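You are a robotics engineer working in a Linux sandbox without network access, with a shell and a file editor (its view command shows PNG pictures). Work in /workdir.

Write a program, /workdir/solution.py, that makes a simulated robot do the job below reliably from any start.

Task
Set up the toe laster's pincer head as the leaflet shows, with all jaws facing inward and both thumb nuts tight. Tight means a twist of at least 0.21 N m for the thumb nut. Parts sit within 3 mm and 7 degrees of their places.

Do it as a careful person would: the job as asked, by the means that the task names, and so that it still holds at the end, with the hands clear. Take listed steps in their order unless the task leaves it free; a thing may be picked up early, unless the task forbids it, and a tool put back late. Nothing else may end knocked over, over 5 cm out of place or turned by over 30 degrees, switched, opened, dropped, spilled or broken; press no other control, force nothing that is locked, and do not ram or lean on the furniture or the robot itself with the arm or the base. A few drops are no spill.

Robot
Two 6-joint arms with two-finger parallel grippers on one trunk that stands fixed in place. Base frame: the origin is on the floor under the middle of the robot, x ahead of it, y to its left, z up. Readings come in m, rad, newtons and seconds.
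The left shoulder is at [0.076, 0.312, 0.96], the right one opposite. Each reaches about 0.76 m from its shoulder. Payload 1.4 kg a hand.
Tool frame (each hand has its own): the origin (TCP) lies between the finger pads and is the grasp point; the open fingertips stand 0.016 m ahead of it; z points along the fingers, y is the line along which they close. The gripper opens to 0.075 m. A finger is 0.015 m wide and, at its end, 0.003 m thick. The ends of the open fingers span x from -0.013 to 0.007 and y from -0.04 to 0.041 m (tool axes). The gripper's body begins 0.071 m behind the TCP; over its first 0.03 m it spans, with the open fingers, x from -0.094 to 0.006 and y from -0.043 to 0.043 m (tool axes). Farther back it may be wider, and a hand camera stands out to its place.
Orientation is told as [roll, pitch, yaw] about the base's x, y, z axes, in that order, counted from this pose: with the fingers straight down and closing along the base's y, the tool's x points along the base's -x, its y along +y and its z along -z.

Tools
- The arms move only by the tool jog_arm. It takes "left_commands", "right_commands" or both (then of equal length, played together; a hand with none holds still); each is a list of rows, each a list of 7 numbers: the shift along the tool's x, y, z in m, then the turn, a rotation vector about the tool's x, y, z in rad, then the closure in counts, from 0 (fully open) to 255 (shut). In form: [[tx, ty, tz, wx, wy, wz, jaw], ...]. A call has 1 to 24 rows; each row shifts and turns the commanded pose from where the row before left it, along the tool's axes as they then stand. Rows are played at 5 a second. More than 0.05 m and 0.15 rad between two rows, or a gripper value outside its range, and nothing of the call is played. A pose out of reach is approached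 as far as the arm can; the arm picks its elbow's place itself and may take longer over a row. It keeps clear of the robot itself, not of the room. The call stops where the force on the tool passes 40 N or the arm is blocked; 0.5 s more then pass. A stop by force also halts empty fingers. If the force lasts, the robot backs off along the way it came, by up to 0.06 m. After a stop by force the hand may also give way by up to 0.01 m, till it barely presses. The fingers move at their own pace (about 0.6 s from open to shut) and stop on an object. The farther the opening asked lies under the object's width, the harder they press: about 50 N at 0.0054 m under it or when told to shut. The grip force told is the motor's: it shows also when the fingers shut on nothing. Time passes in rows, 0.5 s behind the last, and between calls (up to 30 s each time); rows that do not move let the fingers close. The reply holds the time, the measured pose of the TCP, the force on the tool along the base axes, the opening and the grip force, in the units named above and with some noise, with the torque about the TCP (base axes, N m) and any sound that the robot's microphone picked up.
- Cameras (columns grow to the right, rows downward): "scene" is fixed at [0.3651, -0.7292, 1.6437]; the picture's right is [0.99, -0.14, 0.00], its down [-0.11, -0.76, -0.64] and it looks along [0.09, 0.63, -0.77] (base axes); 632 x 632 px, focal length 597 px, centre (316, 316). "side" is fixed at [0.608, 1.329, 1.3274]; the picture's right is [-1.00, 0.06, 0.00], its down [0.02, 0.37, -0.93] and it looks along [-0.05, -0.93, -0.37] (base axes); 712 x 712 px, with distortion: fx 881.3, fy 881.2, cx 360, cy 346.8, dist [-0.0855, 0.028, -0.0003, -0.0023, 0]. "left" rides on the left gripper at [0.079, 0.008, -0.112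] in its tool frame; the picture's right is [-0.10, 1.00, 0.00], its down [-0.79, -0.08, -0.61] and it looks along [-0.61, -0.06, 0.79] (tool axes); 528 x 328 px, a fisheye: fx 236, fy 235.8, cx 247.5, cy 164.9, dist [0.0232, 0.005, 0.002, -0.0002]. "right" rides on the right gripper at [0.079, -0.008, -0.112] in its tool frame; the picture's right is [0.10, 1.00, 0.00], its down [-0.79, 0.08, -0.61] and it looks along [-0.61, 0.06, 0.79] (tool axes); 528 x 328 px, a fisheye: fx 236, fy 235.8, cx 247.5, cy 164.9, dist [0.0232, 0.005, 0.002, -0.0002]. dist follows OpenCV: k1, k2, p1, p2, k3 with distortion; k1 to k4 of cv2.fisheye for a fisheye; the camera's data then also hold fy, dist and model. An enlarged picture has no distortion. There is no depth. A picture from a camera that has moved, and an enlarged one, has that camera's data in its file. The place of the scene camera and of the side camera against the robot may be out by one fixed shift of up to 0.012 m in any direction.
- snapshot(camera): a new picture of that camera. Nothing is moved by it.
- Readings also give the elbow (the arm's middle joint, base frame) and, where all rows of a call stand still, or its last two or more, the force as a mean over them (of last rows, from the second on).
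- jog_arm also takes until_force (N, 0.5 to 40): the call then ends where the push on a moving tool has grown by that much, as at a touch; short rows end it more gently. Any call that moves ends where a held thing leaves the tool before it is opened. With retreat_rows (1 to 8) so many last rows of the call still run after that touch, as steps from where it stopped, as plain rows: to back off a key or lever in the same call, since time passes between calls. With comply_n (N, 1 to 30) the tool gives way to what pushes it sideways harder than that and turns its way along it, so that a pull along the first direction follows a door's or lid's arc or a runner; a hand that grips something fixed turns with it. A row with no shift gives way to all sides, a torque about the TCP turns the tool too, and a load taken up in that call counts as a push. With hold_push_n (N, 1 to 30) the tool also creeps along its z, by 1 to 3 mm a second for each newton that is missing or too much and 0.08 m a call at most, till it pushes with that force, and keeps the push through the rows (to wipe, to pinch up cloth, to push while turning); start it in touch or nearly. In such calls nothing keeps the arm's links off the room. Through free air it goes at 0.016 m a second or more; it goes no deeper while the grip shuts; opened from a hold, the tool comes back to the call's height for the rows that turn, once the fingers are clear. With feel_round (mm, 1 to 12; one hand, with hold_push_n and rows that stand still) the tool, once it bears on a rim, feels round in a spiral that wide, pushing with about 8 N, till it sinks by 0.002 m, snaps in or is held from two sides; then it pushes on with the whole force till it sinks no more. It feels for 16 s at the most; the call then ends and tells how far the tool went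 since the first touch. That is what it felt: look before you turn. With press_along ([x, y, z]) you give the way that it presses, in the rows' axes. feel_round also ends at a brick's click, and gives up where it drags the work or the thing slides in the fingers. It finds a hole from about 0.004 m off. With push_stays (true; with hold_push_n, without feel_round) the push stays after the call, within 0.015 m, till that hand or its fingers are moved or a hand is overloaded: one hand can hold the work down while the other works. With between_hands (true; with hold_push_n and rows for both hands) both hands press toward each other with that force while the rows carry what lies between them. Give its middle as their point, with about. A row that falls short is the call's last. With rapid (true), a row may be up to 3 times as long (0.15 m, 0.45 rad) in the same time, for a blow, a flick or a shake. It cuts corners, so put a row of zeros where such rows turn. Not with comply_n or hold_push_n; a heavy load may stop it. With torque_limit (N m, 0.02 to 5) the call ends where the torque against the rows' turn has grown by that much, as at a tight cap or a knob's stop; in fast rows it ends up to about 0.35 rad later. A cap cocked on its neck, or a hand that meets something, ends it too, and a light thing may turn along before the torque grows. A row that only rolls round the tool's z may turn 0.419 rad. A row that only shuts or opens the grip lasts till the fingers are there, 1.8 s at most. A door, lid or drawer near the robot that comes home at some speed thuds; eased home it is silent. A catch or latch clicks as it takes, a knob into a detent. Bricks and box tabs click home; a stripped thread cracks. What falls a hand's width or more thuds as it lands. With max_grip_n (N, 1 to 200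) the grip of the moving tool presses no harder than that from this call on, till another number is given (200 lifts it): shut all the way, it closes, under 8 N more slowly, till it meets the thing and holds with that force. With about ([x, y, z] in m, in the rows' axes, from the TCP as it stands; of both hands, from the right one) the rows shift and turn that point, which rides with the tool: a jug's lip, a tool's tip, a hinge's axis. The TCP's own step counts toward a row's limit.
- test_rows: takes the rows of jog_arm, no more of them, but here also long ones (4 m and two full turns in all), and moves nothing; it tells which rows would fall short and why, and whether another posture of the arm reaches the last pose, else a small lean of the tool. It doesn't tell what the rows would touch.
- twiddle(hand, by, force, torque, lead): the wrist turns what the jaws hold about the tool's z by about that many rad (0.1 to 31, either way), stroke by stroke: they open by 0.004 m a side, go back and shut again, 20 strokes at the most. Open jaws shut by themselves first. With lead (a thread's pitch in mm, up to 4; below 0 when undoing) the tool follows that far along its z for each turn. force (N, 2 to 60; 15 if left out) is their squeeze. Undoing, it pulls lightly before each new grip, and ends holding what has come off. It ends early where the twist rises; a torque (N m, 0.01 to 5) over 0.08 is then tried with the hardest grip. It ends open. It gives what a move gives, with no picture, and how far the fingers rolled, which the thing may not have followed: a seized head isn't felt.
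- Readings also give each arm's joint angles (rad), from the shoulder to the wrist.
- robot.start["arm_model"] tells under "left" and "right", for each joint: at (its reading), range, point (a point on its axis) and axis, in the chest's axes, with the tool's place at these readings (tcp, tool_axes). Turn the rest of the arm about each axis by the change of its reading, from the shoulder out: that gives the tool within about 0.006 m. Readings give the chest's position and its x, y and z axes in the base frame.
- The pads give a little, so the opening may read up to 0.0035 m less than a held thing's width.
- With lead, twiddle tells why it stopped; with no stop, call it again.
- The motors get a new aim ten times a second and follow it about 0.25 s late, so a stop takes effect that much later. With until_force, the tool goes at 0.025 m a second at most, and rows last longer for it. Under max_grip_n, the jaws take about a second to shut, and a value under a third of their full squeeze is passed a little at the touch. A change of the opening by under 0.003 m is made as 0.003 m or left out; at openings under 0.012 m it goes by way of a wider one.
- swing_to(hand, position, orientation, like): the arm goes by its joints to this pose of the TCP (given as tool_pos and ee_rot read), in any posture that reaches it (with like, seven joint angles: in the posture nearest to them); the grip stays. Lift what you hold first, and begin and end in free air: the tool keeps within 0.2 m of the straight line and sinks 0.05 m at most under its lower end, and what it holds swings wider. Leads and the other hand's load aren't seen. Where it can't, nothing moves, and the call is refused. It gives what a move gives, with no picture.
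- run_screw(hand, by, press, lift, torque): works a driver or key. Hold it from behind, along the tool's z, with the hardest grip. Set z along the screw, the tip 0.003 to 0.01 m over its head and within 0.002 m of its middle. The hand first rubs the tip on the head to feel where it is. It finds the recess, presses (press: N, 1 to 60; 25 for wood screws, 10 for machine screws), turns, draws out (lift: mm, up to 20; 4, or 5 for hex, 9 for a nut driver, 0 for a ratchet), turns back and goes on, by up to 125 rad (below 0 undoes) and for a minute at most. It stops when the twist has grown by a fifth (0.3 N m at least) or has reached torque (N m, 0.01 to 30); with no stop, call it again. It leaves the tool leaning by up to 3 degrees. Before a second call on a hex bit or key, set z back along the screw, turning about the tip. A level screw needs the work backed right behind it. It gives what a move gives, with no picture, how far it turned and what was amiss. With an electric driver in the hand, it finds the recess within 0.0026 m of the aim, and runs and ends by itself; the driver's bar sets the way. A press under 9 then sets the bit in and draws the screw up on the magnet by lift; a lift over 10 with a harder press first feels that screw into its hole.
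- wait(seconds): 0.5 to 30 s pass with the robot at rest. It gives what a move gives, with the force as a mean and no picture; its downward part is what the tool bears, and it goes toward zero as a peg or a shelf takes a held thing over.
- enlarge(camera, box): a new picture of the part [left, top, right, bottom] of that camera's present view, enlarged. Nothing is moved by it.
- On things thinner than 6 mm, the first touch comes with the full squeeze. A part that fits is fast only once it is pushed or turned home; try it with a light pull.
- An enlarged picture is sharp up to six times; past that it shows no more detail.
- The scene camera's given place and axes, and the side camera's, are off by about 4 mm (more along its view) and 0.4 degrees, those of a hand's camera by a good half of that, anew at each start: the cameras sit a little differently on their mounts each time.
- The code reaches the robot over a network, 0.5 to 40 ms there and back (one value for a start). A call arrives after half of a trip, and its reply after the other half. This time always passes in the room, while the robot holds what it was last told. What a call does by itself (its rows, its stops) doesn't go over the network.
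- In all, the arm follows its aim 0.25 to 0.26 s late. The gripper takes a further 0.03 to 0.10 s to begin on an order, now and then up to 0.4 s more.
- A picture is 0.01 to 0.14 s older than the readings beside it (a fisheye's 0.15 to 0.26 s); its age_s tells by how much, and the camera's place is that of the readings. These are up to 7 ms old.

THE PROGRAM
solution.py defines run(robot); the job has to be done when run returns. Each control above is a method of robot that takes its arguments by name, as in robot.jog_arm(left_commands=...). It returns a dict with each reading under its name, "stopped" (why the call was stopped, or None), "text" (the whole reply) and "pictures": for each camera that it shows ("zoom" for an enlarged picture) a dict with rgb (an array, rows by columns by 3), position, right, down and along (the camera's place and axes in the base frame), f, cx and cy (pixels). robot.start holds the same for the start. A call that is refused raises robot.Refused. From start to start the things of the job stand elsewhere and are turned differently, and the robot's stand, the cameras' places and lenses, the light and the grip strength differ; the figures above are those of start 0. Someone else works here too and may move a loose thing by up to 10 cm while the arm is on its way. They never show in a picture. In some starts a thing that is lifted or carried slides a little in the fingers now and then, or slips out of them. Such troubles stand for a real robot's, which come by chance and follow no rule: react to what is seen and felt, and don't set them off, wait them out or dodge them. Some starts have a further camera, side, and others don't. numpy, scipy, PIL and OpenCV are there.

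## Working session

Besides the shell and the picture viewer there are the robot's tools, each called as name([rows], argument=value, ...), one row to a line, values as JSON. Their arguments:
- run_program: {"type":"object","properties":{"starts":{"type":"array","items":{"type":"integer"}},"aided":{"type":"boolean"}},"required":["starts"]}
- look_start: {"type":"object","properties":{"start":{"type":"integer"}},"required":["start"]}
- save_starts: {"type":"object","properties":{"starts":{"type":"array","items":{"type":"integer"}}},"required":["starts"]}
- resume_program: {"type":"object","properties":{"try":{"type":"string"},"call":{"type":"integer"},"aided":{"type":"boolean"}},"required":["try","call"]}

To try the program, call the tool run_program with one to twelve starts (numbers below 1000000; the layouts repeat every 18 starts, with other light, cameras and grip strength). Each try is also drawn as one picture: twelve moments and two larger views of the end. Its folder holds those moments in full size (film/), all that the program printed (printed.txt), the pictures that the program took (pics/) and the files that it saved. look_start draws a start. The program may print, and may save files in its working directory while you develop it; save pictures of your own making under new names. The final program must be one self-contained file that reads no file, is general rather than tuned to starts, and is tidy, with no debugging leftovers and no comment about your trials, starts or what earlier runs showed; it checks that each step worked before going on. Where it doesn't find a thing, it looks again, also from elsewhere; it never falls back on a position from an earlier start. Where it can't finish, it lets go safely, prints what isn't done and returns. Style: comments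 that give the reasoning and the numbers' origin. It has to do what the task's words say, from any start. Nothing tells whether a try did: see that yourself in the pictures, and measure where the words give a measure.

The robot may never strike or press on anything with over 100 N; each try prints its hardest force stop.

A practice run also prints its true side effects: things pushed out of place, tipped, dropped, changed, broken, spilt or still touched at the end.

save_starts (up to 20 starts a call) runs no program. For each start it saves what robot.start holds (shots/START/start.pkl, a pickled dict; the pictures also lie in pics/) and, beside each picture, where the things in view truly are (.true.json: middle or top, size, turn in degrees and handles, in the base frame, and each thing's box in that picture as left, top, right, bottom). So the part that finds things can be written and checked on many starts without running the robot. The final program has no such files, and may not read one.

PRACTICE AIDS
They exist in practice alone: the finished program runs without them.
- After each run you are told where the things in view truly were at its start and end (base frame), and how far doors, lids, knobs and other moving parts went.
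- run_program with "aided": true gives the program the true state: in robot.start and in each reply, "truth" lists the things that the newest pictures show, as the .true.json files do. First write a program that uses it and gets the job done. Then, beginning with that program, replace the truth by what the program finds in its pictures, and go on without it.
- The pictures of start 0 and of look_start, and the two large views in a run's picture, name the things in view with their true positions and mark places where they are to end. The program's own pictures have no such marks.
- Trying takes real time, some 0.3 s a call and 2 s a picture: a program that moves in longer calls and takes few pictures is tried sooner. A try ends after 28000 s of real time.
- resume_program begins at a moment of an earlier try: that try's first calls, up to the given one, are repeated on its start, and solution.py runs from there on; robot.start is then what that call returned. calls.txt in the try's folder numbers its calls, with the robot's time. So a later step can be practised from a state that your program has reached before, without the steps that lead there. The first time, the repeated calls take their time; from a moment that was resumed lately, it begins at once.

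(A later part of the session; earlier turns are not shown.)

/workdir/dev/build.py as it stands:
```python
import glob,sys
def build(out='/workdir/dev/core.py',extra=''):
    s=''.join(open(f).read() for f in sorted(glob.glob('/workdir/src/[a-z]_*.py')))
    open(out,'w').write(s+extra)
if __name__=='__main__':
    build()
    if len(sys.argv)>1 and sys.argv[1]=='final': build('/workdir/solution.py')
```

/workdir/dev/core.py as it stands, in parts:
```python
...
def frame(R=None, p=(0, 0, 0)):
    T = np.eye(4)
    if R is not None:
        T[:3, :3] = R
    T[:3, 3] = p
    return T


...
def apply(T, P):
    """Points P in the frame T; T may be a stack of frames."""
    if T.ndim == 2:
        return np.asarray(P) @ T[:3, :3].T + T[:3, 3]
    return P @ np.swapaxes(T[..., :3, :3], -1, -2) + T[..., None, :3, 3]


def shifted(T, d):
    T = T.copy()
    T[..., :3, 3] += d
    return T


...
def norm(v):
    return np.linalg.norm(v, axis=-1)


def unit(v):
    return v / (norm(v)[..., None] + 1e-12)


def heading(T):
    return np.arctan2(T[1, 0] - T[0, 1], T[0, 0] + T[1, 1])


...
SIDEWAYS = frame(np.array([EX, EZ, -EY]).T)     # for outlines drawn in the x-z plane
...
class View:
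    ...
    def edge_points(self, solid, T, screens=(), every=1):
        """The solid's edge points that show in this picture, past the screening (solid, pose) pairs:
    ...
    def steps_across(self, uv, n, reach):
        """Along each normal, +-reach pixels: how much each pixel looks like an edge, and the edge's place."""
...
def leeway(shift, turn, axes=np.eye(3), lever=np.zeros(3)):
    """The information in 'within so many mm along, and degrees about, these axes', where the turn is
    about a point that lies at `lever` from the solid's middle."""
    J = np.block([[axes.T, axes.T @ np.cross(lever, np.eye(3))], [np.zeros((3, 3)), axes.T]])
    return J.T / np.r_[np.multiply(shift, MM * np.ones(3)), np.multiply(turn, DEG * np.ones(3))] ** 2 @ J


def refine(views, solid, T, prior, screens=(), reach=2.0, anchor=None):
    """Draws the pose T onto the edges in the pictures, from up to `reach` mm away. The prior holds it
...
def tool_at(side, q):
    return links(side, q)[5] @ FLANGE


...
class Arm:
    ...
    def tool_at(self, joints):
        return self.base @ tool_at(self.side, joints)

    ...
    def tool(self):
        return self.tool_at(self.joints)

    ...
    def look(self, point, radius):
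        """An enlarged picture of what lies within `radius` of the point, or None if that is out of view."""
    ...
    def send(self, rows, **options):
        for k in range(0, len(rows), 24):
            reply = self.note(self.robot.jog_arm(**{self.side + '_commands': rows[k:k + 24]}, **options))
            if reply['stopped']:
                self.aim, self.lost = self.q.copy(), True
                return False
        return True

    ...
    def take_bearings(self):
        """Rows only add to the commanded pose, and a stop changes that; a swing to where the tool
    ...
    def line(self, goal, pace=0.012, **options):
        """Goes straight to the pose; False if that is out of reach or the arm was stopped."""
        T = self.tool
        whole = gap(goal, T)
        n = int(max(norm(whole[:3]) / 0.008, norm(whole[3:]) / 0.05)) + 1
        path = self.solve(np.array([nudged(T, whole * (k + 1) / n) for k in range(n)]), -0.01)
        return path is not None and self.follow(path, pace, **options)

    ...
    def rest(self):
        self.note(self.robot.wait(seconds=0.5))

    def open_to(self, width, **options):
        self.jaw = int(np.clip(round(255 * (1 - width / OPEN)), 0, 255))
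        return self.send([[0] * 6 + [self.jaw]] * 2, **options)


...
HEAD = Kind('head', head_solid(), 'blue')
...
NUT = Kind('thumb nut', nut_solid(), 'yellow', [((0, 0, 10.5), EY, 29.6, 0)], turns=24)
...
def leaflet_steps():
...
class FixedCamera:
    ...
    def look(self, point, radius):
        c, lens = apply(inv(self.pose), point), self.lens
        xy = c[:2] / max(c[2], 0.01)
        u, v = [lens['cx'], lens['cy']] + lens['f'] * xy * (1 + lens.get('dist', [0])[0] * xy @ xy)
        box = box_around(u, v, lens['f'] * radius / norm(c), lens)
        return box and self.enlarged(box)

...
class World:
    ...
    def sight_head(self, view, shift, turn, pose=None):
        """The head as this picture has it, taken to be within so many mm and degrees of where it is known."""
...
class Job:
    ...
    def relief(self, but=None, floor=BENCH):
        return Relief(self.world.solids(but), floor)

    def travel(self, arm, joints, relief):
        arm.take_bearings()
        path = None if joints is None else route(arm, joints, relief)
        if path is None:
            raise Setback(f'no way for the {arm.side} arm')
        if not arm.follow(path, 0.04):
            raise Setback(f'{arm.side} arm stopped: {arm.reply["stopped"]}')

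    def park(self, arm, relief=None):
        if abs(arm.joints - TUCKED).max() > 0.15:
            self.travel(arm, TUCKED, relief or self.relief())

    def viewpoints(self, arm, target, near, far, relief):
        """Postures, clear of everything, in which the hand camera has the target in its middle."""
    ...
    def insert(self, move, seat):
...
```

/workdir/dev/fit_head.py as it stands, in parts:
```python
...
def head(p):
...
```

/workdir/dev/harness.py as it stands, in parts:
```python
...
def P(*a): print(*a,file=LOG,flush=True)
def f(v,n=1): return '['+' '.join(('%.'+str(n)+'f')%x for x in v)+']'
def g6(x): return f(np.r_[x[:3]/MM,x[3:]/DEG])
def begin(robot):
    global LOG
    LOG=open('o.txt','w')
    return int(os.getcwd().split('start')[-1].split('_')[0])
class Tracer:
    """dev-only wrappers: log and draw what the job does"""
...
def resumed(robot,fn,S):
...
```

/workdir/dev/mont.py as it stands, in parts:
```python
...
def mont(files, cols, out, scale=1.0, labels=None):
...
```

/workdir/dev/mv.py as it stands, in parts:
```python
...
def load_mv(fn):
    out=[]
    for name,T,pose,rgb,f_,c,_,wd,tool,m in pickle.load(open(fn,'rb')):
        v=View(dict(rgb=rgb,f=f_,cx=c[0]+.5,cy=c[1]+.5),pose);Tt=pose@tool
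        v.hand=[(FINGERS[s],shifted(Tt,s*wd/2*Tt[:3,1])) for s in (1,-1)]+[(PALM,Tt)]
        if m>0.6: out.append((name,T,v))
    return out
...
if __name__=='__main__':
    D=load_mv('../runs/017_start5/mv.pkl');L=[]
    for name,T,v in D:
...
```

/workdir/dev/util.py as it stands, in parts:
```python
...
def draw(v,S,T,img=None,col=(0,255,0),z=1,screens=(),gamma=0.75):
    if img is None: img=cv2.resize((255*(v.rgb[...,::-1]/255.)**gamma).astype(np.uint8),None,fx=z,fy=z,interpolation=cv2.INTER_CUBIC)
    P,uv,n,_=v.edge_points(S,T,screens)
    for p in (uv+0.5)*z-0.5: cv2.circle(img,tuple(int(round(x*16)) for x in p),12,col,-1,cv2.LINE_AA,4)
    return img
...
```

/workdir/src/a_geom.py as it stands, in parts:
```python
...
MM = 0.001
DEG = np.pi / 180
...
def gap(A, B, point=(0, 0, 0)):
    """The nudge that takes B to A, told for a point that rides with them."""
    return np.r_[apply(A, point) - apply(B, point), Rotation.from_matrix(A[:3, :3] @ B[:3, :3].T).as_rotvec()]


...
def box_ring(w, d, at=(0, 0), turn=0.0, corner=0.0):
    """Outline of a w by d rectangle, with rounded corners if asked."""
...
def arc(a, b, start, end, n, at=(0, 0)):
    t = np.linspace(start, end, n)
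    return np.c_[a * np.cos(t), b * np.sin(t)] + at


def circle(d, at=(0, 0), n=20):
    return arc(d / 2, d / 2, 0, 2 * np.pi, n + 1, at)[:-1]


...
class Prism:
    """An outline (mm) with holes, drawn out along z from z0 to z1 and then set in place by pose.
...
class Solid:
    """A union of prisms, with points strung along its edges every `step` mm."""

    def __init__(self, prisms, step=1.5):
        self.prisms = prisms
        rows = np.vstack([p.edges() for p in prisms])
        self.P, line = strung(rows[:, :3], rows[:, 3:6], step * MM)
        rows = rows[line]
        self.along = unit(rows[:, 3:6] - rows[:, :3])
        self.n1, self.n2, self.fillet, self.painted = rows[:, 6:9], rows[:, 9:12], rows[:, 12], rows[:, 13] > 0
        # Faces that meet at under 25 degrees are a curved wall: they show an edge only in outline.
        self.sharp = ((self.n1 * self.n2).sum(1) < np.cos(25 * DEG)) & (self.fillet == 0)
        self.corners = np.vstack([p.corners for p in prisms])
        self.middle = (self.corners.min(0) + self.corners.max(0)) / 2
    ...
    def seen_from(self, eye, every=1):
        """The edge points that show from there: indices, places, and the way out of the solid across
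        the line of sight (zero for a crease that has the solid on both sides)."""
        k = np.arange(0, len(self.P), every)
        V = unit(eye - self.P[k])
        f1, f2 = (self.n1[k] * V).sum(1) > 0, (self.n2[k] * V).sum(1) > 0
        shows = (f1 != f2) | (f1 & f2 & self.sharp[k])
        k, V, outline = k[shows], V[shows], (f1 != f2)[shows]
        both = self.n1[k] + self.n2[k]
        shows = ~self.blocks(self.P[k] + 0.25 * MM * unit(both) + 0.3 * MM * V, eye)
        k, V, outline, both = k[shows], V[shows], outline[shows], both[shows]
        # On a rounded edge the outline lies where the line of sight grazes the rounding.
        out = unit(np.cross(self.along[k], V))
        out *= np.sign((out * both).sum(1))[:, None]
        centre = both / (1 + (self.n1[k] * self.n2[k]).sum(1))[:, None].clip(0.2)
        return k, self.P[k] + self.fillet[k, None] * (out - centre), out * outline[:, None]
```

```bash
cd /workdir/runs/022_start5; cat o.txt; cat printed.txt | tail -5
```

```text
  nut v001 0.67 [0.9 -0.7 6.0 0.2 0.0 0.2] [(0.853, -132.0, 0)]
[{'name': 'thumb nut', 'centre': [0.443, 0.232, 0.748], 'size': [0.03, 0.029, 0.016], 'yaw': -90.0, 'tilt': 0, 'foot_top_z': [0.74, 0.756]}, {'name': 'thumb nut', 'centre': [0.347, -0.162, 0.853], 'size': [0.03, 0.029, 0.016], 'yaw': -132.0, 'tilt': 0, 'foot_top_z': [0.845, 0.862]}]
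  nut v002 0.69 [0.7 -0.9 5.6 0.3 0.1 0.1] [(0.853, -133.0, 0)]
135 -90
0 True None [0.2 0.3 1.9] [0.02 0.04 0.05] [-0.2 -1.1 0.6 0.0 0.0 -0.2] w 28.8 660.5
  nut v003 0.63 [0.3 -0.4 4.7 -0.1 -0.2 0.0] [(0.853, 47.0, 0)]
1 True None [0.4 0.2 2.1] [-0.07 0.07 0.06] [0.1 -0.5 -1.2 0.1 -0.1 -0.1] w 28.8 682.1
  nut v004 0.62 [0.3 -0.4 4.1 -0.1 -0.3 -0.0] [(0.852, -135.0, 0)]
2 True None [0.3 1.5 0.0] [0.00 0.10 0.07] [-0.0 -0.5 -0.5 0.2 -0.0 -0.6] w 28.8 704.6
  nut v005 0.61 [0.5 -0.4 3.4 -0.0 -0.4 -0.0] [(0.852, 44.0, 0)]
3 True None [0.6 0.9 1.8] [-0.02 0.05 0.04] [-0.2 -0.1 -1.8 0.1 -0.2 -0.3] w 28.4 727.6
  nut v006 0.59 [0.3 -0.5 2.6 -0.1 -0.2 0.2] [(0.851, -138.0, 0)]
4 True None [0.1 0.6 0.3] [0.14 -0.30 0.04] [-0.4 -0.8 1.0 0.1 -0.4 -0.3] w 28.0 749.7
  nut v007 0.59 [0.0 -0.3 2.3 -0.4 -0.3 0.1] [(0.85, 39.0, 0)]
5 True None [0.8 1.5 2.9] [0.00 0.07 0.05] [0.1 -1.3 0.1 -0.2 -0.2 -0.4] w 28.0 772.0
  nut v008 0.57 [0.3 -0.1 2.2 -0.2 -0.1 0.1] [(0.85, -141.0, 0)]
6 True None [1.4 1.4 2.1] [-0.03 0.20 0.03] [-0.0 -0.9 -0.3 -0.2 -0.2 -0.1] w 28.0 796.1
  nut v009 0.58 [0.5 -0.4 1.6 -0.4 -0.2 0.1] [(0.849, 38.0, 0)]
7 True None [1.5 2.2 0.7] [0.02 0.10 0.02] [0.5 -0.3 2.3 -0.0 -0.3 -0.3] w 28.0 820.0
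  nut v010 0.58 [0.2 0.0 1.3 -0.3 -0.0 0.1] [(0.848, -142.0, 0)]
8 10 True None [-0.7 -0.9 -0.4] [-0.01 0.19 0.05] turn 8.5 lag [-1 4 -4 3 -4 22] w 28.0 []
8 20 True None [-1.8 0.2 -0.8] [-0.06 0.02 0.06] turn 18.7 lag [-2 4 -3 2 -2 19] w 28.0 []
8 30 True None [-1.9 -0.2 -0.5] [-0.08 0.06 0.02] turn 28.8 lag [-4 2 -2 -0 -3 15] w 28.0 []
8 40 True None [-2.0 0.0 0.3] [0.04 0.01 0.06] turn 38.8 lag [-4 -0 0 -2 -3 16] w 28.0 []
8 50 True None [-1.5 -0.2 -0.5] [0.05 -0.05 0.05] turn 48.9 lag [-2 0 2 -3 -2 15] w 28.0 []
8 60 True None [-1.1 0.1 0.8] [-0.02 0.19 0.02] turn 58.9 lag [-3 3 -4 3 -2 15] w 28.0 []
8 70 True None [-1.3 0.3 -0.4] [-0.01 0.07 0.03] turn 68.9 lag [-4 1 -1 3 -2 15] w 28.0 []
8 80 True None [-1.0 -1.1 -0.5] [0.08 -0.01 0.06] turn 78.7 lag [-4 -2 2 -2 -2 17] w 28.0 []
8 90 True None [-1.7 -0.7 1.7] [0.20 -0.02 0.05] turn 88.7 lag [-5 -2 5 -4 -2 17] w 28.0 []
8 100 True None [-1.8 -0.2 0.1] [0.23 -0.06 0.02] turn 98.8 lag [-3 -8 10 -10 -2 16] w 28.0 []
8 110 True None [-0.5 -0.4 2.2] [0.18 -0.12 -0.02] turn 108.9 lag [-1 -15 20 -19 4 16] w 28.0 []
8 120 True None [0.2 -1.1 2.5] [0.31 -0.12 0.02] turn 118.7 lag [-2 -17 22 -20 3 19] w 28.0 []
8 130 True None [0.9 -0.9 1.3] [0.24 -0.22 0.00] turn 128.7 lag [-1 -19 23 -23 5 20] w 28.0 []
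8 140 True None [0.8 -0.8 1.5] [0.32 -0.18 0.03] turn 138.9 lag [-1 -15 20 -19 3 16] w 28.0 []
8 150 True None [1.4 -0.4 3.4] [-0.01 0.11 0.08] turn 148.7 lag [-2 -15 17 -16 5 19] w 28.0 []
8 160 True None [0.6 0.5 2.5] [-0.05 0.11 0.03] turn 159.0 lag [-0 -16 19 -17 4 15] w 28.0 []
8 170 True None [-0.2 -0.9 1.8] [0.13 -0.27 0.02] turn 168.7 lag [-4 -15 18 -16 0 17] w 28.0 []
8 180 True None [0.2 -0.4 1.3] [-0.01 0.09 0.06] turn 178.9 lag [-3 -15 19 -18 -0 14] w 28.0 []
  nut v011 0.57 [0.2 -0.0 0.1 -0.5 -0.2 0.0] [(0.848, 39.0, 0)]
9 10 True None [-0.3 -1.1 0.5] [0.03 0.22 0.04] turn 8.7 lag [-1 6 1 -5 -3 14] w 28.0 []
9 20 True None [-0.4 0.0 0.8] [-0.03 0.11 0.04] turn 18.5 lag [-4 6 2 -7 -5 17] w 28.0 []
9 30 True None [-1.3 0.3 1.6] [-0.03 0.26 0.03] turn 28.8 lag [-4 4 5 -8 -5 12] w 28.0 []
9 40 True None [-0.8 -0.4 -0.4] [0.14 0.21 0.03] turn 38.2 lag [-5 6 3 -6 -3 21] w 28.0 []
9 50 True None [-0.8 -1.2 1.5] [0.24 0.12 0.02] turn 48.9 lag [-4 5 3 -7 -4 10] w 28.0 []
9 60 True None [-2.2 -0.6 0.7] [0.18 -0.05 0.04] turn 59.0 lag [-3 3 7 -8 -4 10] w 28.0 []
9 70 True None [-1.1 -0.7 1.3] [0.14 -0.02 0.03] turn 68.6 lag [-4 3 6 -9 -3 15] w 28.0 []
9 80 True None [-1.6 0.3 0.5] [-0.10 0.11 0.05] turn 79.0 lag [-2 2 8 -8 -3 10] w 28.0 []
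9 90 True None [-1.7 1.0 1.6] [0.03 -0.02 0.07] turn 88.8 lag [-3 0 9 -10 -1 13] w 28.0 []
9 100 True None [-1.4 0.0 0.7] [0.17 -0.03 0.05] turn 98.5 lag [-3 -3 15 -15 -2 18] w 28.0 []
9 110 True None [0.0 -1.0 3.8] [0.27 -0.11 0.06] turn 108.6 lag [-3 -11 25 -25 -0 16] w 28.0 []
9 120 True None [0.9 -0.1 2.2] [0.27 -0.03 0.02] turn 118.6 lag [-3 -11 23 -24 2 16] w 28.0 []
9 130 True None [-0.9 -1.4 2.1] [0.26 -0.17 0.01] turn 128.7 lag [-1 -10 23 -25 3 17] w 28.0 []
9 140 True None [1.8 0.4 3.6] [0.03 0.13 0.06] turn 138.8 lag [-1 -13 24 -27 2 14] w 28.0 []
9 150 True None [0.0 -0.7 3.0] [0.15 0.03 0.01] turn 148.6 lag [-2 -11 22 -25 3 18] w 28.0 []
9 160 True None [1.9 -0.3 4.0] [-0.07 0.15 0.06] turn 158.7 lag [-0 -11 21 -24 4 18] w 28.0 []
9 170 True None [1.4 0.4 3.8] [-0.01 0.16 0.10] turn 168.9 lag [-2 -9 19 -22 -2 12] w 28.0 []
9 180 True None [1.2 0.3 3.9] [0.03 0.16 0.03] turn 178.9 lag [-2 -8 20 -22 2 12] w 28.0 []
  nut v012 0.57 [0.3 0.2 -0.5 -0.3 -0.3 0.0] [(0.847, -141.0, 0)]
10 10 True None [0.0 -1.0 0.1] [0.06 0.09 0.02] turn 8.9 lag [-1 7 -7 2 -10 17] w 28.0 []
10 20 True None [-2.1 -0.3 0.4] [-0.03 -0.09 0.04] turn 19.6 lag [-4 2 2 -5 -12 7] w 28.0 []
10 30 True None [-0.4 -0.2 0.0] [-0.09 0.19 0.00] turn 29.2 lag [-4 5 -3 0 -9 13] w 28.0 []
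10 40 True None [-3.2 0.4 1.5] [0.01 -0.08 0.04] turn 39.7 lag [-4 1 2 -6 -11 5] w 28.0 []
10 50 True None [-2.4 -0.1 -0.6] [-0.06 -0.08 0.04] turn 49.4 lag [-4 4 -1 -3 -9 10] w 28.0 []
10 60 True None [-3.0 1.6 -0.4] [-0.19 -0.16 0.08] turn 59.5 lag [-5 2 1 -6 -8 8] w 28.0 []
10 70 True None [-1.7 -0.1 0.2] [-0.01 -0.04 0.04] turn 69.2 lag [-6 2 0 -6 -8 12] w 28.0 []
10 80 True None [-3.0 0.0 0.4] [-0.23 -0.09 0.08] turn 79.4 lag [-4 3 0 -5 -8 10] w 28.0 []
10 90 True None [-0.8 -1.1 0.9] [-0.07 -0.05 0.02] turn 89.4 lag [-5 1 2 -5 -8 10] w 28.0 []
10 100 True None [-0.4 -0.5 0.4] [0.09 -0.14 0.05] turn 99.4 lag [-5 -2 7 -10 -5 9] w 28.0 []
10 110 True None [1.2 -1.0 1.8] [0.18 -0.06 0.06] turn 109.2 lag [-5 -10 15 -20 -4 11] w 28.0 []
10 120 True None [1.9 1.2 3.7] [0.02 0.09 0.05] turn 119.3 lag [-3 -14 22 -24 -0 12] w 28.0 []
10 130 True None [0.1 0.7 3.9] [-0.04 0.05 0.02] turn 129.4 lag [-3 -16 24 -28 3 11] w 28.0 []
10 140 True None [-0.8 -0.2 3.2] [0.12 -0.26 -0.02] turn 139.1 lag [-3 -17 25 -27 3 16] w 28.0 []
10 150 True None [0.2 -0.1 3.6] [0.12 -0.28 0.00] turn 148.9 lag [-4 -17 24 -27 3 19] w 28.0 []
10 160 True None [0.6 1.0 5.1] [-0.12 -0.12 -0.01] turn 159.0 lag [-2 -13 22 -22 3 18] w 28.0 []
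10 170 True None [0.0 -0.6 3.0] [0.05 0.02 0.02] turn 169.5 lag [-2 -12 18 -19 5 10] w 28.0 []
10 180 True None [-0.4 -1.5 3.8] [0.12 -0.32 0.04] turn 179.0 lag [-3 -16 25 -23 3 17] w 28.0 []
  nut v013 0.56 [0.6 -0.1 -0.8 -0.4 0.0 0.1] [(0.847, 39.0, 0)]
11 10 True None [-1.4 -1.2 0.6] [-0.01 -0.07 0.05] turn 9.1 lag [1 -0 2 -2 -7 10] w 28.0 []
11 20 True None [0.3 -0.5 -0.3] [0.06 0.23 0.01] turn 18.9 lag [-2 2 -3 3 -2 16] w 28.0 []
11 30 True None [-0.4 -0.2 0.1] [0.10 0.23 0.02] turn 28.7 lag [-4 0 -1 0 -3 17] w 28.0 []
11 40 True None [0.3 0.1 -0.1] [0.14 0.31 0.04] turn 38.9 lag [-2 5 -7 7 -1 16] w 28.0 []
11 50 True None [-0.8 -0.8 -0.4] [0.12 0.12 0.07] turn 49.1 lag [-2 -3 2 -1 -4 11] w 28.0 []
11 60 True None [-2.5 -0.7 -0.6] [0.10 0.07 0.04] turn 59.0 lag [-3 -5 4 -4 -0 13] w 28.0 []
11 70 True None [-0.4 -0.2 0.2] [-0.05 0.07 0.07] turn 68.8 lag [-3 3 -2 5 0 17] w 28.0 []
11 80 True None [-0.6 -0.6 -0.1] [0.16 0.16 0.00] turn 78.6 lag [-2 -2 1 -1 -1 20] w 28.0 []
11 90 True None [-1.0 -1.6 1.2] [0.09 0.04 0.04] turn 88.4 lag [-3 -3 4 -1 1 23] w 28.0 []
11 100 True None [-1.1 -1.5 2.0] [0.25 -0.07 0.04] turn 98.2 lag [-3 -7 10 -6 3 27] w 28.0 []
11 110 True None [0.1 -1.2 1.7] [0.26 -0.11 0.06] turn 108.2 lag [-1 -14 19 -15 5 28] w 28.0 []
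11 120 True None [1.9 -0.6 3.5] [0.21 0.08 0.04] turn 118.7 lag [0 -17 21 -18 7 21] w 28.0 []
11 130 True None [-0.1 -0.9 2.5] [0.33 -0.21 0.08] turn 128.4 lag [-1 -16 20 -17 7 25] w 28.0 []
11 140 True None [0.7 -1.4 1.7] [0.18 -0.18 0.02] turn 138.6 lag [-1 -12 15 -13 5 21] w 28.0 []
11 150 True None [-0.1 -1.1 2.5] [0.15 0.02 0.06] turn 148.3 lag [0 -14 18 -16 7 28] w 28.0 []
11 160 True None [0.6 -1.0 2.6] [0.00 0.07 0.07] turn 158.5 lag [-0 -13 16 -14 5 24] w 28.0 []
11 170 True None [1.5 -1.2 3.1] [-0.03 -0.01 0.12] turn 168.5 lag [-2 -14 19 -15 3 22] w 28.0 []
11 180 True None [0.2 -0.7 2.2] [0.06 0.03 0.32] turn 176.9 lag [-2 -16 24 -17 4 50] w 28.0 []
  nut v014 0.65 [0.4 0.0 -1.9 -0.4 -0.4 -0.1] [(0.846, -139.0, 0)]
  nut v015 0.56 [0.4 0.4 -2.1 -0.1 -0.4 0.1] [(0.846, -139.0, 0)]
```

```bash
cd /workdir/dev; tail -16 ../runs/022_start5/calls.txt; cat > ../solution.py <<'E'
import sys
sys.path.insert(0,'/workdir/dev')
from harness import *
def run(robot):
    S=begin(robot);job=resumed(robot,'/workdir/runs/021_start5/n.pkl',5);w=job.world;tr=Tracer(job)
    arm=job.arms[1];arm.jaw=255
    for j in range(24):
        arm.send([[0,0,0,0,0,0.03,255]]+[[0]*6+[255]]*2);r=arm.reply
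        rr=robot.snapshot(camera='right')
        P(j,r['stopped'],f(r['right_force']),f(r['right_torque'],2),'turn %.1f'%(heading(arm.tool@frame(DOWN))/DEG),'w %.1f'%(arm.width/MM),r['right_finger_force'],[l for l in r['text'].split('\n') if not l.startswith(('left','right','chest','time'))],[(t['centre'][2],t['yaw'],t['tilt']) for t in rr['truth'] if t['name']=='thumb nut' and t['centre'][2]>.8])
    P(r['text']);P(list(r.keys()))
    arm.open_to(0.042);arm.take_bearings()
    arm.line(shifted(arm.tool,0.04*EZ));job.park(arm)
E
```

```text
477 960.9 s jog_arm
478 962.2 s jog_arm
479 963.6 s jog_arm
480 964.9 s jog_arm
481 966.3 s jog_arm
482 967.6 s jog_arm
483 968.9 s jog_arm
484 970.3 s jog_arm
485 971.6 s jog_arm
486 971.6 s enlarge
487 971.8 s snapshot
488 972.9 s jog_arm
489 973.0 s enlarge
490 973.1 s snapshot
491 975.0 s jog_arm
492 978.8 s jog_arm
```

resume_program(try="022_start5", call=485, aided=true)

```text
start 5: the program ran to its end; ended at 1009 s after 52 calls; force stops 0; side effects: none; picture: runs/023_start5/film.png
truly, at the start (base frame, m): toe pincer middle [0.309, -0.224, 0.777], turned -58.0 degrees; corner pincer middle [0.465, 0.298, 0.777], turned 146.0 degrees; corner pincer middle [0.36, -0.437, 0.777], turned 40.0 degrees; side pincer middle [0.221, 0.323, 0.783], turned -85.0 degrees; side pincer middle [0.27, -0.263, 0.783], turned -89.0 degrees; side pincer middle [0.23, 0.232, 0.783], turned -85.0 degrees; side pincer middle [0.234, 0.186, 0.783], turned -85.0 degrees; insole pad middle [0.428, 0.17, 0.75], turned 79.0 degrees; last guide middle [0.232, -0.483, 0.759], turned 79.0 degrees; wiper plate middle [0.365, 0.365, 0.745], turned 173.0 degrees; wiper plate middle [0.506, -0.315, 0.745], turned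 96.0 degrees; thumb nut middle [0.443, 0.232, 0.748], turned -90.0 degrees; thumb nut middle [0.201, -0.33, 0.748], turned 71.0 degrees; pincer holder middle [0.232, 0.255, 0.75], turned -85.0 degrees; pincer holder middle [0.276, -0.318, 0.75], turned -89.0 degrees; leaflet middle [0.66, 0.028, 0.873], turned -93.0 degrees
truly, at the end (base frame, m): toe pincer middle [0.449, -0.05, 0.789], turned -91.0 degrees; corner pincer middle [0.465, 0.298, 0.777], turned 146.0 degrees; corner pincer middle [0.36, -0.437, 0.777], turned 40.0 degrees; side pincer middle [0.221, 0.323, 0.783], turned -85.0 degrees; side pincer middle [0.27, -0.264, 0.783], turned -89.0 degrees; side pincer middle [0.23, 0.232, 0.783], turned -85.0 degrees; side pincer middle [0.234, 0.186, 0.783], turned -85.0 degrees; insole pad middle [0.385, -0.05, 0.8], turned -90.0 degrees; last guide middle [0.29, -0.05, 0.799], turned -90.0 degrees; wiper plate middle [0.365, 0.365, 0.745], turned 173.0 degrees; wiper plate middle [0.415, -0.12, 0.833], turned 90.0 degrees; thumb nut middle [0.443, 0.232, 0.748], turned -90.0 degrees; thumb nut middle [0.347, -0.162, 0.846], turned -147.0 degrees; pincer holder middle [0.276, -0.318, 0.75], turned -89.0 degrees; pincer holder middle [0.232, 0.255, 0.75], turned -85.0 degrees
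```

```bash
cd /workdir/runs/023_start5; cat o.txt; cat printed.txt | tail -5
```

```text
0 None [0.9 -1.4 3.2] [0.00 0.18 0.38] turn -68.3 w 28.0 32.1 [] [(0.846, -139.0, 0)]
1 None [0.1 -1.2 4.6] [0.10 0.03 0.36] turn -69.8 w 28.0 32.5 [] [(0.846, -141.0, 0)]
2 None [0.7 -1.7 1.7] [0.18 -0.15 0.47] turn -71.3 w 28.0 31.8 [] [(0.846, -142.0, 0)]
3 None [0.7 -0.6 3.1] [0.22 -0.03 0.45] turn -73.1 w 28.0 32.3 [] [(0.846, -144.0, 0)]
4 None [0.3 -1.5 1.7] [0.19 -0.42 0.50] turn -74.4 w 28.0 32.3 [] [(0.846, -145.0, 0)]
5 None [-0.5 -1.0 4.6] [0.14 -0.08 0.48] turn -76.3 w 28.4 32.7 [] [(0.846, -146.0, 0)]
6 None [0.0 -0.5 2.3] [0.08 -0.05 0.47] turn -77.7 w 28.4 33.6 [] [(0.846, -146.0, 0)]
7 None [-0.2 -0.2 2.0] [0.08 -0.34 0.45] turn -80.2 w 28.8 34.2 [] [(0.846, -146.0, 0)]
8 None [1.5 0.2 1.3] [0.03 -0.01 0.47] turn -81.8 w 28.8 35.3 [] [(0.846, -147.0, 0)]
9 None [0.8 0.3 1.7] [0.01 -0.20 0.39] turn -83.8 w 28.8 35.4 [] [(0.846, -147.0, 0)]
10 None [-1.0 -0.9 1.2] [0.13 -0.27 0.34] turn -85.7 w 29.2 32.2 [] [(0.846, -147.0, 0)]
11 None [-0.4 0.0 3.0] [-0.02 -0.18 0.33] turn -87.2 w 29.2 32.5 [] [(0.846, -147.0, 0)]
12 None [-0.4 -0.3 2.3] [0.03 -0.26 0.33] turn -89.2 w 29.2 32.9 [] [(0.846, -147.0, 0)]
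13 None [-1.1 0.2 2.3] [0.02 -0.31 0.25] turn -91.2 w 29.2 33.3 [] [(0.846, -147.0, 0)]
14 None [-1.1 -0.4 3.6] [0.08 -0.21 0.21] turn -92.9 w 29.2 33.0 [] [(0.846, -147.0, 0)]
15 None [-0.5 -0.2 0.1] [0.02 -0.30 0.25] turn -94.6 w 29.2 33.1 [] [(0.846, -147.0, 0)]
16 None [0.5 0.2 2.2] [0.01 0.09 0.19] turn -96.9 w 29.2 32.9 [] [(0.846, -147.0, 0)]
17 None [0.4 -0.2 0.8] [0.02 -0.05 0.13] turn -99.5 w 28.8 31.8 [] [(0.846, -147.0, 0)]
18 None [-0.8 0.1 2.0] [-0.02 -0.05 0.05] turn -101.1 w 28.8 31.2 [] [(0.846, -147.0, 0)]
19 None [0.2 -0.1 0.3] [-0.03 0.04 0.01] turn -101.1 w 28.8 31.1 [] [(0.846, -147.0, 0)]
20 None [0.4 1.5 1.0] [-0.03 0.15 0.01] turn -101.1 w 28.8 30.8 [] [(0.846, -147.0, 0)]
21 None [0.1 1.7 1.5] [-0.01 0.04 0.07] turn -101.1 w 28.8 31.4 [] [(0.846, -147.0, 0)]
22 None [0.2 1.6 -0.1] [-0.01 -0.16 0.03] turn -101.2 w 28.8 31.1 [] [(0.846, -147.0, 0)]
23 None [-0.4 2.4 0.3] [-0.04 -0.10 0.05] turn -101.2 w 28.8 30.9 [] [(0.846, -147.0, 0)]
time: 1000.4
left_tool_pos: [0.1596, 0.5283, 1.0061]
left_ee_rot: [-0.009, -0.017, 1.094]
left_force: [0.0, -0.6, 0.1]
left_mean force: [-0.3, -0.04, 0.14]
left_torque: [-0.03, 0.0, -0.02]
left_gripper_width: 0.0536
left_finger_force: 0.1
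left_joint angles: [-1.155, 0.068, 0.0, 1.649, 1.408, 1.56, -0.061]
left_elbow: [0.0751, 0.3351, 1.223]
right_tool_pos: [0.3461, -0.167, 0.8524]
right_ee_rot: [-0.117, -0.007, -1.742]
right_force: [-0.4, 2.4, 0.3]
right_mean force: [-0.2, 2.4, 0.14]
right_torque: [-0.04, -0.1, 0.05]
right_gripper_width: 0.0288
right_finger_force: 30.9
right_joint angles: [0.286, 0.295, 0.0, 2.016, 0.937, 1.525, 2.026]
right_elbow: [0.153, -0.2729, 1.213]
right joints allow a turn about the tool's z of: [0.0, -4.189]
chest position: [-0.0, 0.0001, 0.96]
chest axes: [[1.0, 0.0, 0.0], [0.0, 1.0, -0.0001], [0.0, 0.0001, 1.0]]
['stopped', 'text', 'time', 'left_tool_pos', 'left_ee_rot', 'left_force', 'left_mean force', 'left_torque', 'left_gripper_width', 'left_finger_force', 'left_joint angles', 'left_elbow', 'right_tool_pos', 'right_ee_rot', 'right_force', 'right_mean force', 'right_torque', 'right_gripper_width', 'right_finger_force', 'right_joint angles', 'right_elbow', "right joints allow a turn about the tool's z of", 'chest position', 'chest axes', 'truth', 'pictures']
```

```bash
cd /workdir/dev; tail -1 ../runs/023_start5/calls.txt; cat > ../solution.py <<'E'
import sys
sys.path.insert(0,'/workdir/dev')
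from harness import *
def run(robot):
    S=begin(robot);job=resumed(robot,'/workdir/runs/021_start5/s12.pkl',5);w=job.world;out=[]
    st=leaflet_steps();seated=[st[k] for k in (0,7,8,10,12)]
    for t in w.things:
        if t.seated: t.pose=w.head.pose@[s for s in seated if s.kind is t.kind][0].pose
    rel=job.relief();target=apply(w.head.pose,(-0.02,-0.07,0.09))
    for arm in job.arms[::-1]:
        ch=np.vstack([job.viewpoints(arm,target,0.19,0.26,rel) for _ in range(4)])
        cam=(arm.tool_at(ch)@arm.mount)[:,:3,3];k=[0]
        for _ in range(9 if arm.side=='right' else 4): k.append(norm(cam[:,None]-cam[k]).min(1).argmax())
        while k:
            j=k.pop(norm(ch[k]-arm.joints).argmin())
            try: job.travel(arm,ch[j],rel)
            except Setback as e: P(e);continue
            arm.rest();v=arm.look(apply(w.head.pose,(-0.01,-0.03,0.05)),0.14);fit=w.sight_head(v,4,0.6);P(fit.match,g6(gap(fit.pose,w.head.pose)))
            pose=inv(fit.pose)@v.pose
            for t in w.things:
                if t.seated:
                    z=arm.look(t.middle,t.kind.solid.radius+0.008)
                    if z: out.append((t.kind.name,inv(w.head.pose)@t.pose,pose,z.rgb,z.f,z.centre,[],arm.width,inv(v.pose)@arm.tool,fit.match))
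        job.park(arm,rel)
    pickle.dump(out,open('mv.pkl','wb'))
E
```

```text
537 1008.6 s jog_arm
```

resume_program(try="023_start5", call=537, aided=true)

```text
start 5: the program ran to its end; ended at 1110 s after 128 calls; force stops 0; side effects: none; picture: runs/024_start5/film.png
truly, at the start (base frame, m): toe pincer middle [0.309, -0.224, 0.777], turned -58.0 degrees; corner pincer middle [0.465, 0.298, 0.777], turned 146.0 degrees; corner pincer middle [0.36, -0.437, 0.777], turned 40.0 degrees; side pincer middle [0.221, 0.323, 0.783], turned -85.0 degrees; side pincer middle [0.27, -0.263, 0.783], turned -89.0 degrees; side pincer middle [0.23, 0.232, 0.783], turned -85.0 degrees; side pincer middle [0.234, 0.186, 0.783], turned -85.0 degrees; insole pad middle [0.428, 0.17, 0.75], turned 79.0 degrees; last guide middle [0.232, -0.483, 0.759], turned 79.0 degrees; wiper plate middle [0.365, 0.365, 0.745], turned 173.0 degrees; wiper plate middle [0.506, -0.315, 0.745], turned 96.0 degrees; thumb nut middle [0.443, 0.232, 0.748], turned -90.0 degrees; thumb nut middle [0.201, -0.33, 0.748], turned 71.0 degrees; pincer holder middle [0.232, 0.255, 0.75], turned -85.0 degrees; pincer holder middle [0.276, -0.318, 0.75], turned -89.0 degrees; leaflet middle [0.66, 0.028, 0.873], turned -93.0 degrees
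truly, at the end (base frame, m): toe pincer middle [0.449, -0.05, 0.789], turned -91.0 degrees; corner pincer middle [0.465, 0.298, 0.777], turned 146.0 degrees; corner pincer middle [0.36, -0.437, 0.777], turned 40.0 degrees; side pincer middle [0.221, 0.323, 0.783], turned -85.0 degrees; side pincer middle [0.27, -0.264, 0.783], turned -89.0 degrees; side pincer middle [0.23, 0.232, 0.783], turned -85.0 degrees; side pincer middle [0.234, 0.186, 0.783], turned -85.0 degrees; insole pad middle [0.385, -0.05, 0.8], turned -90.0 degrees; last guide middle [0.29, -0.05, 0.799], turned -90.0 degrees; wiper plate middle [0.365, 0.365, 0.745], turned 173.0 degrees; wiper plate middle [0.415, -0.12, 0.833], turned 90.0 degrees; thumb nut middle [0.443, 0.232, 0.748], turned -90.0 degrees; thumb nut middle [0.347, -0.162, 0.846], turned -147.0 degrees; pincer holder middle [0.276, -0.318, 0.75], turned -89.0 degrees; pincer holder middle [0.232, 0.255, 0.75], turned -85.0 degrees
```

```bash
cd /workdir/dev; export OMP_NUM_THREADS=1 OPENBLAS_NUM_THREADS=1; cat ../runs/024_start5/o.txt | head -20; cat > t.py <<'E'
from mv import *
D=load_mv('../runs/024_start5/mv.pkl');st=leaflet_steps();others=[(HEAD.solid,np.eye(4))]
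out=[]
for k in (0,7,8,10,12):
    s=st[k];sc=[(HEAD.solid,np.eye(4))]+[(st[j].kind.solid,st[j].pose) for j in (0,7,8,10,12) if j!=k];rows=[]
    for name,T,v in D:
        if name==s.kind.name:
            ft=refine([v],s.kind.solid,T,leeway(4,2),sc+v.hand,2);g=gap(ft.pose,T,s.kind.solid.middle);d=unit(apply(T,s.kind.solid.middle)-v.pose[:3,3])
            rows.append(np.r_[ft.match,g[:3]@d/MM,g[:3]/MM,g[3:]/DEG])
            if k==12 and len(out)<4: out.append(draw(v,s.kind.solid,T,screens=sc+v.hand))
    rows=np.array(rows);rows=rows[rows[:,0]>.4];print(s.kind.name,len(rows),rows.mean(0),rows.std(0))
mont(out,4,'../view/a.png')
E
python3 t.py
```

```text
0.8422511761330544 [0.1 0.2 0.5 0.1 -0.1 0.0]
0.8852510107887649 [1.4 0.4 0.6 0.1 -0.3 0.2]
0.8554971795835566 [0.7 0.1 0.4 0.1 -0.2 0.0]
0.8726072296858747 [-0.5 0.8 0.8 0.0 -0.0 0.1]
0.9168558610339822 [0.9 0.7 0.2 0.2 -0.2 0.1]
0.9326515339911784 [-1.2 0.0 -0.4 -0.1 0.2 0.1]
0.8919047490069351 [-0.4 0.5 -0.1 0.3 0.0 -0.1]
0.853440496268824 [1.7 0.6 1.1 0.1 -0.2 0.1]
0.804251174034929 [1.5 1.1 0.8 0.2 -0.2 0.1]
0.830089827546332 [0.7 0.4 -0.2 0.1 -0.1 -0.1]
0.8294833433769826 [-0.4 0.3 0.4 -0.1 0.0 -0.0]
0.9391228890820804 [0.7 0.6 -0.4 0.0 0.0 0.1]
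0.8667905662668007 [0.3 0.2 0.1 -0.2 -0.1 -0.0]
0.8879819676641885 [0.2 -1.1 0.8 -0.3 -0.0 -0.0]
0.8499896392396777 [-0.4 -0.6 -0.1 -0.1 0.1 -0.0]
toe pincer 14 [ 0.755  2.881  1.77   0.705 -1.505  0.177  0.099 -0.766] [0.041 1.163 1.321 1.244 0.77  0.222 0.369 0.186]
insole pad 15 [ 0.887 -0.61  -0.151 -0.442  0.379  0.016 -0.015 -0.016] [0.07  0.358 0.298 0.255 0.358 0.126 0.124 0.046]
last guide 15 [ 0.836 -0.61  -0.38  -0.438  0.354  0.015 -0.128 -0.416] [0.047 0.492 0.292 0.291 0.461 0.103 0.108 0.182]
wiper plate 15 [ 0.819  1.368  0.588 -0.306 -0.695 -0.344 -0.31   0.266] [0.057 0.896 0.833 0.991 0.507 0.426 0.589 0.278]
thumb nut 15 [ 0.646  2.252  0.63   0.113 -1.364 -0.086 -0.003 -0.1  ] [0.055 1.148 1.293 1.47  0.583 0.46  0.414 0.414]
```

View /workdir/view/a.png

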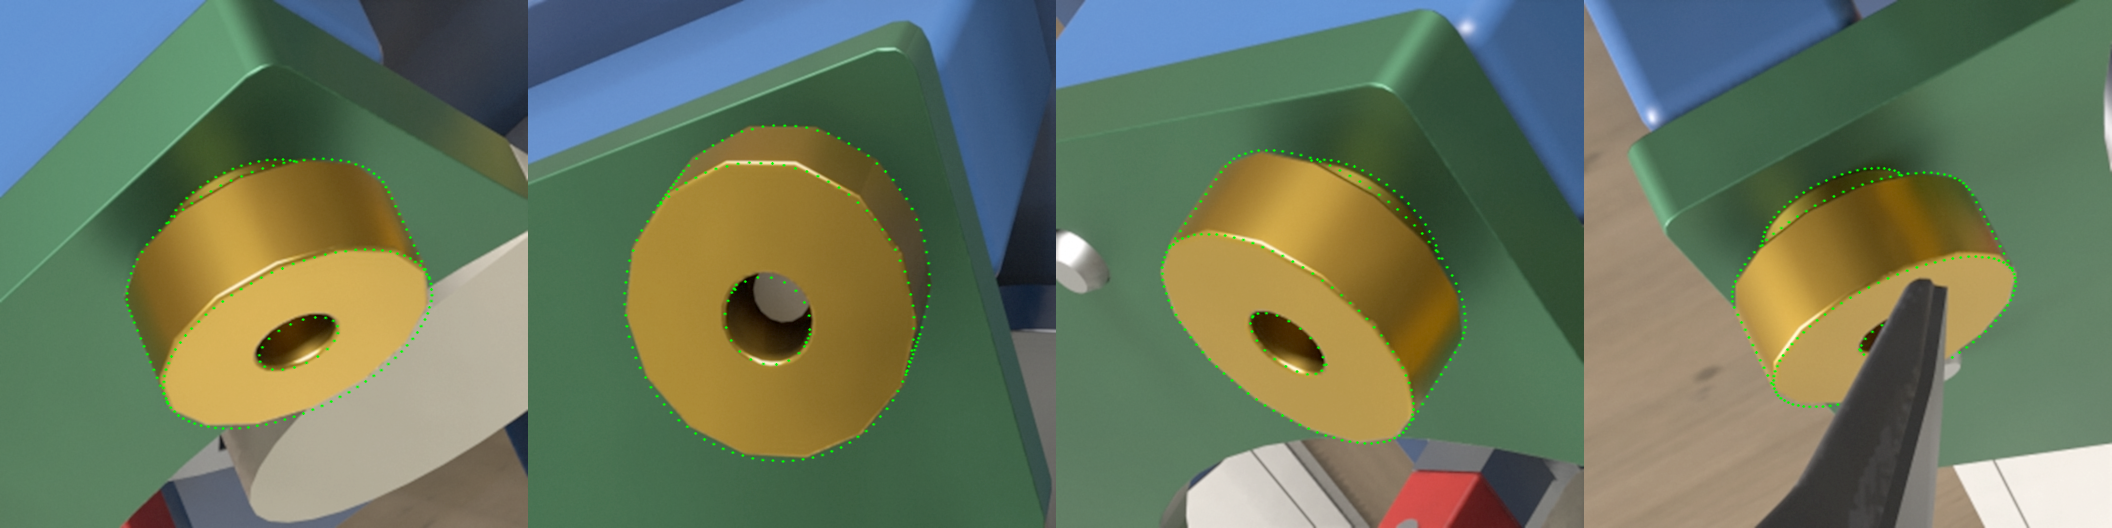

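```bash
cd /workdir/dev; export OMP_NUM_THREADS=1 OPENBLAS_NUM_THREADS=1; python3 - <<'E'
p='../src/a_geom.py';s=open(p).read()
s=s.replace('''    """A union of prisms, with points strung along its edges every `step` mm."""

    def __init__(self, prisms, step=1.5):
        self.prisms = prisms
''','''    """A union of prisms, with points strung along its edges every `step` mm. Broken edges show
    `bevel` mm inside the sharp ones."""

    def __init__(self, prisms, step=1.5, bevel=0.0):
        self.prisms, self.bevel = prisms, bevel * MM
''')
s=s.replace("return k, self.P[k] + self.fillet[k, None] * (out - centre), out * outline[:, None]","P = self.P[k] + self.fillet[k, None] * (out - centre) - self.bevel * (both - unit(both))\n        return k, P, out * outline[:, None]")
open(p,'w').write(s)
E
python3 build.py
cat > refit.py <<'E'
from mv import *
st=leaflet_steps()
def nut(p): return Solid([Prism(circle(p['D'],n=28),p['z'],p['top'],holes=[circle(p['bore'])]),Prism(circle(p['c']),0,p['z'],hide='t')],1,p['bev'])
def plate(p):
    hollow=arc(p['a'],p['b'],np.arcsin(12/p['b']),np.arccos(-44/p['a']),25,(26,-112))
    o=np.vstack([[(p['x0'],p['y0']),(p['x1'],p['y0']),(p['x2'],p['y2']),(p['x2'],p['y3'])],hollow]);o[-1,0]=p['x0'];o[4,1]=p['y3']
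    return Solid([Prism(o,0,10,holes=[circle(p['h']),circle(p['h'],(52,0))],hide='s')],2.5,p['bev'])
def pincer(p,w):
    front=[(p['f0'],48),(p['f1x'],p['f1z']),(p['f2x'],p['f2z']),(p['f3x'],p['f3z']),(p['f4'],48)]
    rear=[(-p['f4'],48),(p['r1x'],p['r1z']),(p['r2x'],p['r2z']),(p['r3x'],p['r3z']),(p['r4x'],p['r4z']),(-p['f0'],48)]
    w=w+p['dw']
    return Solid([Prism(box_ring(p['sx']-3.2,p['sy']-3.2),0,2.8,False,taper=box_ring(p['sx'],p['sy']),hide='ts'),Prism(box_ring(p['sx'],p['sy']),2.8,p['sz'],False),Prism(box_ring(p['nx'],p['ny']),p['sz'],48,hide='bt'),
        Prism(front,-w/2,w/2,pose=SIDEWAYS),Prism(rear,-w/2,w/2,pose=SIDEWAYS)],1,p['bev'])
W={'toe pincer':26,'corner pincer':20,'side pincer':16}
which=sys.argv[1];D=load_mv('../runs/024_start5/mv.pkl');sc=[(HEAD.solid,np.eye(4))]
if which=='nut': p=dict(D=29.4,z=5,top=16,bore=9.2,c=16,bev=.3);D=[d for d in D if d[0]=='thumb nut'];mk=lambda p,n:nut(p);step=dict(c=1)
if which=='plate': p=dict(a=100,b=80,x0=-18,y0=16,x1=88,x2=154,y2=-37,y3=-100,h=8.6,bev=.3);D=[d for d in D if d[0]=='wiper plate'];mk=lambda p,n:plate(p);sc=[(NUT.solid,st[12].pose)];step={}
if which=='pincer':
    p=dict(f0=9,f1x=18,f1z=67.4,f2x=15.8,f2z=71.4,f3x=8,f3z=66.8,f4=1.1,r1x=6.2,r1z=67.3,r2x=14.1,r2z=72.2,r3x=12.2,r3z=74,r4x=-3,r4z=66,dw=0,sx=18,sy=16,sz=29.8,nx=17.4,ny=15.6,bev=.3)
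    D=[d for d in D if d[0] in W][::2]+load_mv('../runs/017_start5/mv.pkl')[::3];mk=lambda p,n:pincer(p,W[n]);sc=[];step={}
def obj(p,data):
    S={n:mk(p,n) for n in set(d[0] for d in data)};tot=[]
    for n,T,v in data:
        P_,uv,nn,_=v.edge_points(S[n],T,sc)
        if len(uv)<20: continue
        s,pl=v.steps_across(uv,nn,5);tot.append((s*np.exp(-.5*(pl/1.5)**2)).max(1).mean())
    return np.mean(tot)
def report(p):
    rows=[]
    for n,T,v in D:
        S=mk(p,n);ft=refine([v],S,T,leeway(4,2),sc+v.hand,2);g=gap(ft.pose,T,S.middle);d=unit(apply(T,S.middle)-v.pose[:3,3]);rows.append(np.r_[ft.match,g[:3]@d/MM,g[:3]/MM,g[3:]/DEG])
    rows=np.array(rows);rows=rows[rows[:,0]>.4];print(len(rows),rows.mean(0),rows.std(0),flush=True)
report(p)
for rnd,h in enumerate((.3,.2,.1)):
    data=[]
    for n,T,v in D:
        S=mk(p,n);ft=refine([v],S,T,leeway([1,1,.05],.4,v.pose[:3,:3]),sc+v.hand,1.5)
        if ft.match>.45: data.append((n,ft.pose,v))
    best=obj(p,data)
    for k in p:
        for s in (1,-1):
            while True:
                q=dict(p);q[k]=round(p[k]+s*h*step.get(k,1),2);o=obj(q,data)
                if o>best+5e-4: best,p=o,q
                else: break
    print(best,p);report(p)
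E
(python3 refit.py nut; python3 refit.py plate) > /tmp/a.txt 2>&1 & python3 refit.py pincer; wait; cat /tmp/a.txt
```

```text
31 [ 0.58   0.017 -0.031 -0.104  0.094  0.046  0.154 -0.491] [0.064 1.113 0.648 0.439 0.853 0.234 0.293 0.589]
0.6219552 {'f0': 9, 'f1x': 18, 'f1z': 67.4, 'f2x': 15.5, 'f2z': 71.4, 'f3x': 8, 'f3z': 66.8, 'f4': 1.1, 'r1x': 6.5, 'r1z': 67.3, 'r2x': 14.1, 'r2z': 71.9, 'r3x': 12.2, 'r3z': 74, 'r4x': -3, 'r4z': 66, 'dw': 0, 'sx': 18, 'sy': 16, 'sz': 29.8, 'nx': 17.7, 'ny': 15.6, 'bev': 0.3}
31 [ 0.598 -0.005 -0.063 -0.208  0.131  0.003  0.245 -0.463] [0.063 1.302 0.805 0.583 0.885 0.331 0.286 0.57 ]
0.6327045 {'f0': 9, 'f1x': 18, 'f1z': 67.4, 'f2x': 15.5, 'f2z': 71.4, 'f3x': 8, 'f3z': 66.8, 'f4': 1.1, 'r1x': 6.5, 'r1z': 67.1, 'r2x': 14.1, 'r2z': 71.9, 'r3x': 12.2, 'r3z': 74, 'r4x': -3, 'r4z': 66, 'dw': -0.2, 'sx': 18, 'sy': 16, 'sz': 29.8, 'nx': 17.7, 'ny': 15.6, 'bev': 0.1}
31 [ 0.614  0.606  0.153 -0.096 -0.327  0.075  0.206 -0.459] [0.065 1.16  0.804 0.612 0.826 0.318 0.31  0.548]
0.646381 {'f0': 9, 'f1x': 17.9, 'f1z': 67.4, 'f2x': 15.6, 'f2z': 71.4, 'f3x': 8, 'f3z': 66.8, 'f4': 1.2, 'r1x': 6.4, 'r1z': 67.1, 'r2x': 14.0, 'r2z': 71.9, 'r3x': 12.2, 'r3z': 73.9, 'r4x': -2.9, 'r4z': 66, 'dw': -0.2, 'sx': 18, 'sy': 16, 'sz': 29.9, 'nx': 17.6, 'ny': 15.6, 'bev': 0.1}
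31 [ 0.623  0.075 -0.014 -0.098  0.063  0.042  0.209 -0.487] [0.067 1.08  0.686 0.416 0.797 0.263 0.292 0.572]
15 [ 0.595 -0.602 -0.248  0.005  0.205 -0.252  0.166 -0.26 ] [0.056 0.761 0.551 0.741 0.237 0.47  0.403 0.501]
0.6381657 {'D': 29.4, 'z': 5.3, 'top': 16, 'bore': 8.9, 'c': 17.2, 'bev': 0.3}
15 [ 0.644 -0.996 -0.206  0.305  0.402 -0.133  0.102 -0.186] [0.039 0.644 0.589 0.848 0.364 0.299 0.283 0.59 ]
0.67298996 {'D': 29.6, 'z': 5.3, 'top': 16, 'bore': 8.7, 'c': 17.2, 'bev': 0.3}
15 [ 0.661 -0.173 -0.034  0.457 -0.192 -0.036  0.139 -0.125] [0.033 1.196 0.341 1.052 0.269 0.278 0.255 0.551]
0.6833988 {'D': 29.6, 'z': 5.4, 'top': 16, 'bore': 8.7, 'c': 17.2, 'bev': 0.3}
15 [ 0.67  -0.482 -0.119  0.505 -0.043 -0.031  0.129 -0.16 ] [0.037 1.189 0.383 1.114 0.28  0.241 0.235 0.526]
15 [ 0.82   0.279 -0.032 -0.006 -0.261 -0.394 -0.24   0.242] [0.05  0.934 0.77  0.625 0.548 0.42  0.638 0.304]
0.8246781 {'a': 99.4, 'b': 80, 'x0': -17.7, 'y0': 16, 'x1': 88.3, 'x2': 154, 'y2': -36.7, 'y3': -99.7, 'h': 8.6, 'bev': 0.3}
15 [ 0.843  0.011 -0.142  0.062 -0.079 -0.229 -0.154  0.17 ] [0.042 0.562 0.428 0.382 0.349 0.253 0.388 0.233]
0.8393381 {'a': 99.0, 'b': 80, 'x0': -17.7, 'y0': 16, 'x1': 88.3, 'x2': 154.2, 'y2': -36.7, 'y3': -99.5, 'h': 8.6, 'bev': 0.3}
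15 [ 0.855  0.155 -0.019  0.007 -0.1   -0.135 -0.047  0.164] [0.038 0.389 0.194 0.272 0.309 0.198 0.233 0.207]
0.84379256 {'a': 98.8, 'b': 80.1, 'x0': -17.7, 'y0': 16, 'x1': 88.3, 'x2': 154.2, 'y2': -36.7, 'y3': -99.5, 'h': 8.6, 'bev': 0.3}
15 [ 0.859  0.099 -0.031  0.01  -0.044 -0.119 -0.005  0.122] [0.037 0.493 0.228 0.371 0.325 0.198 0.196 0.203]
```

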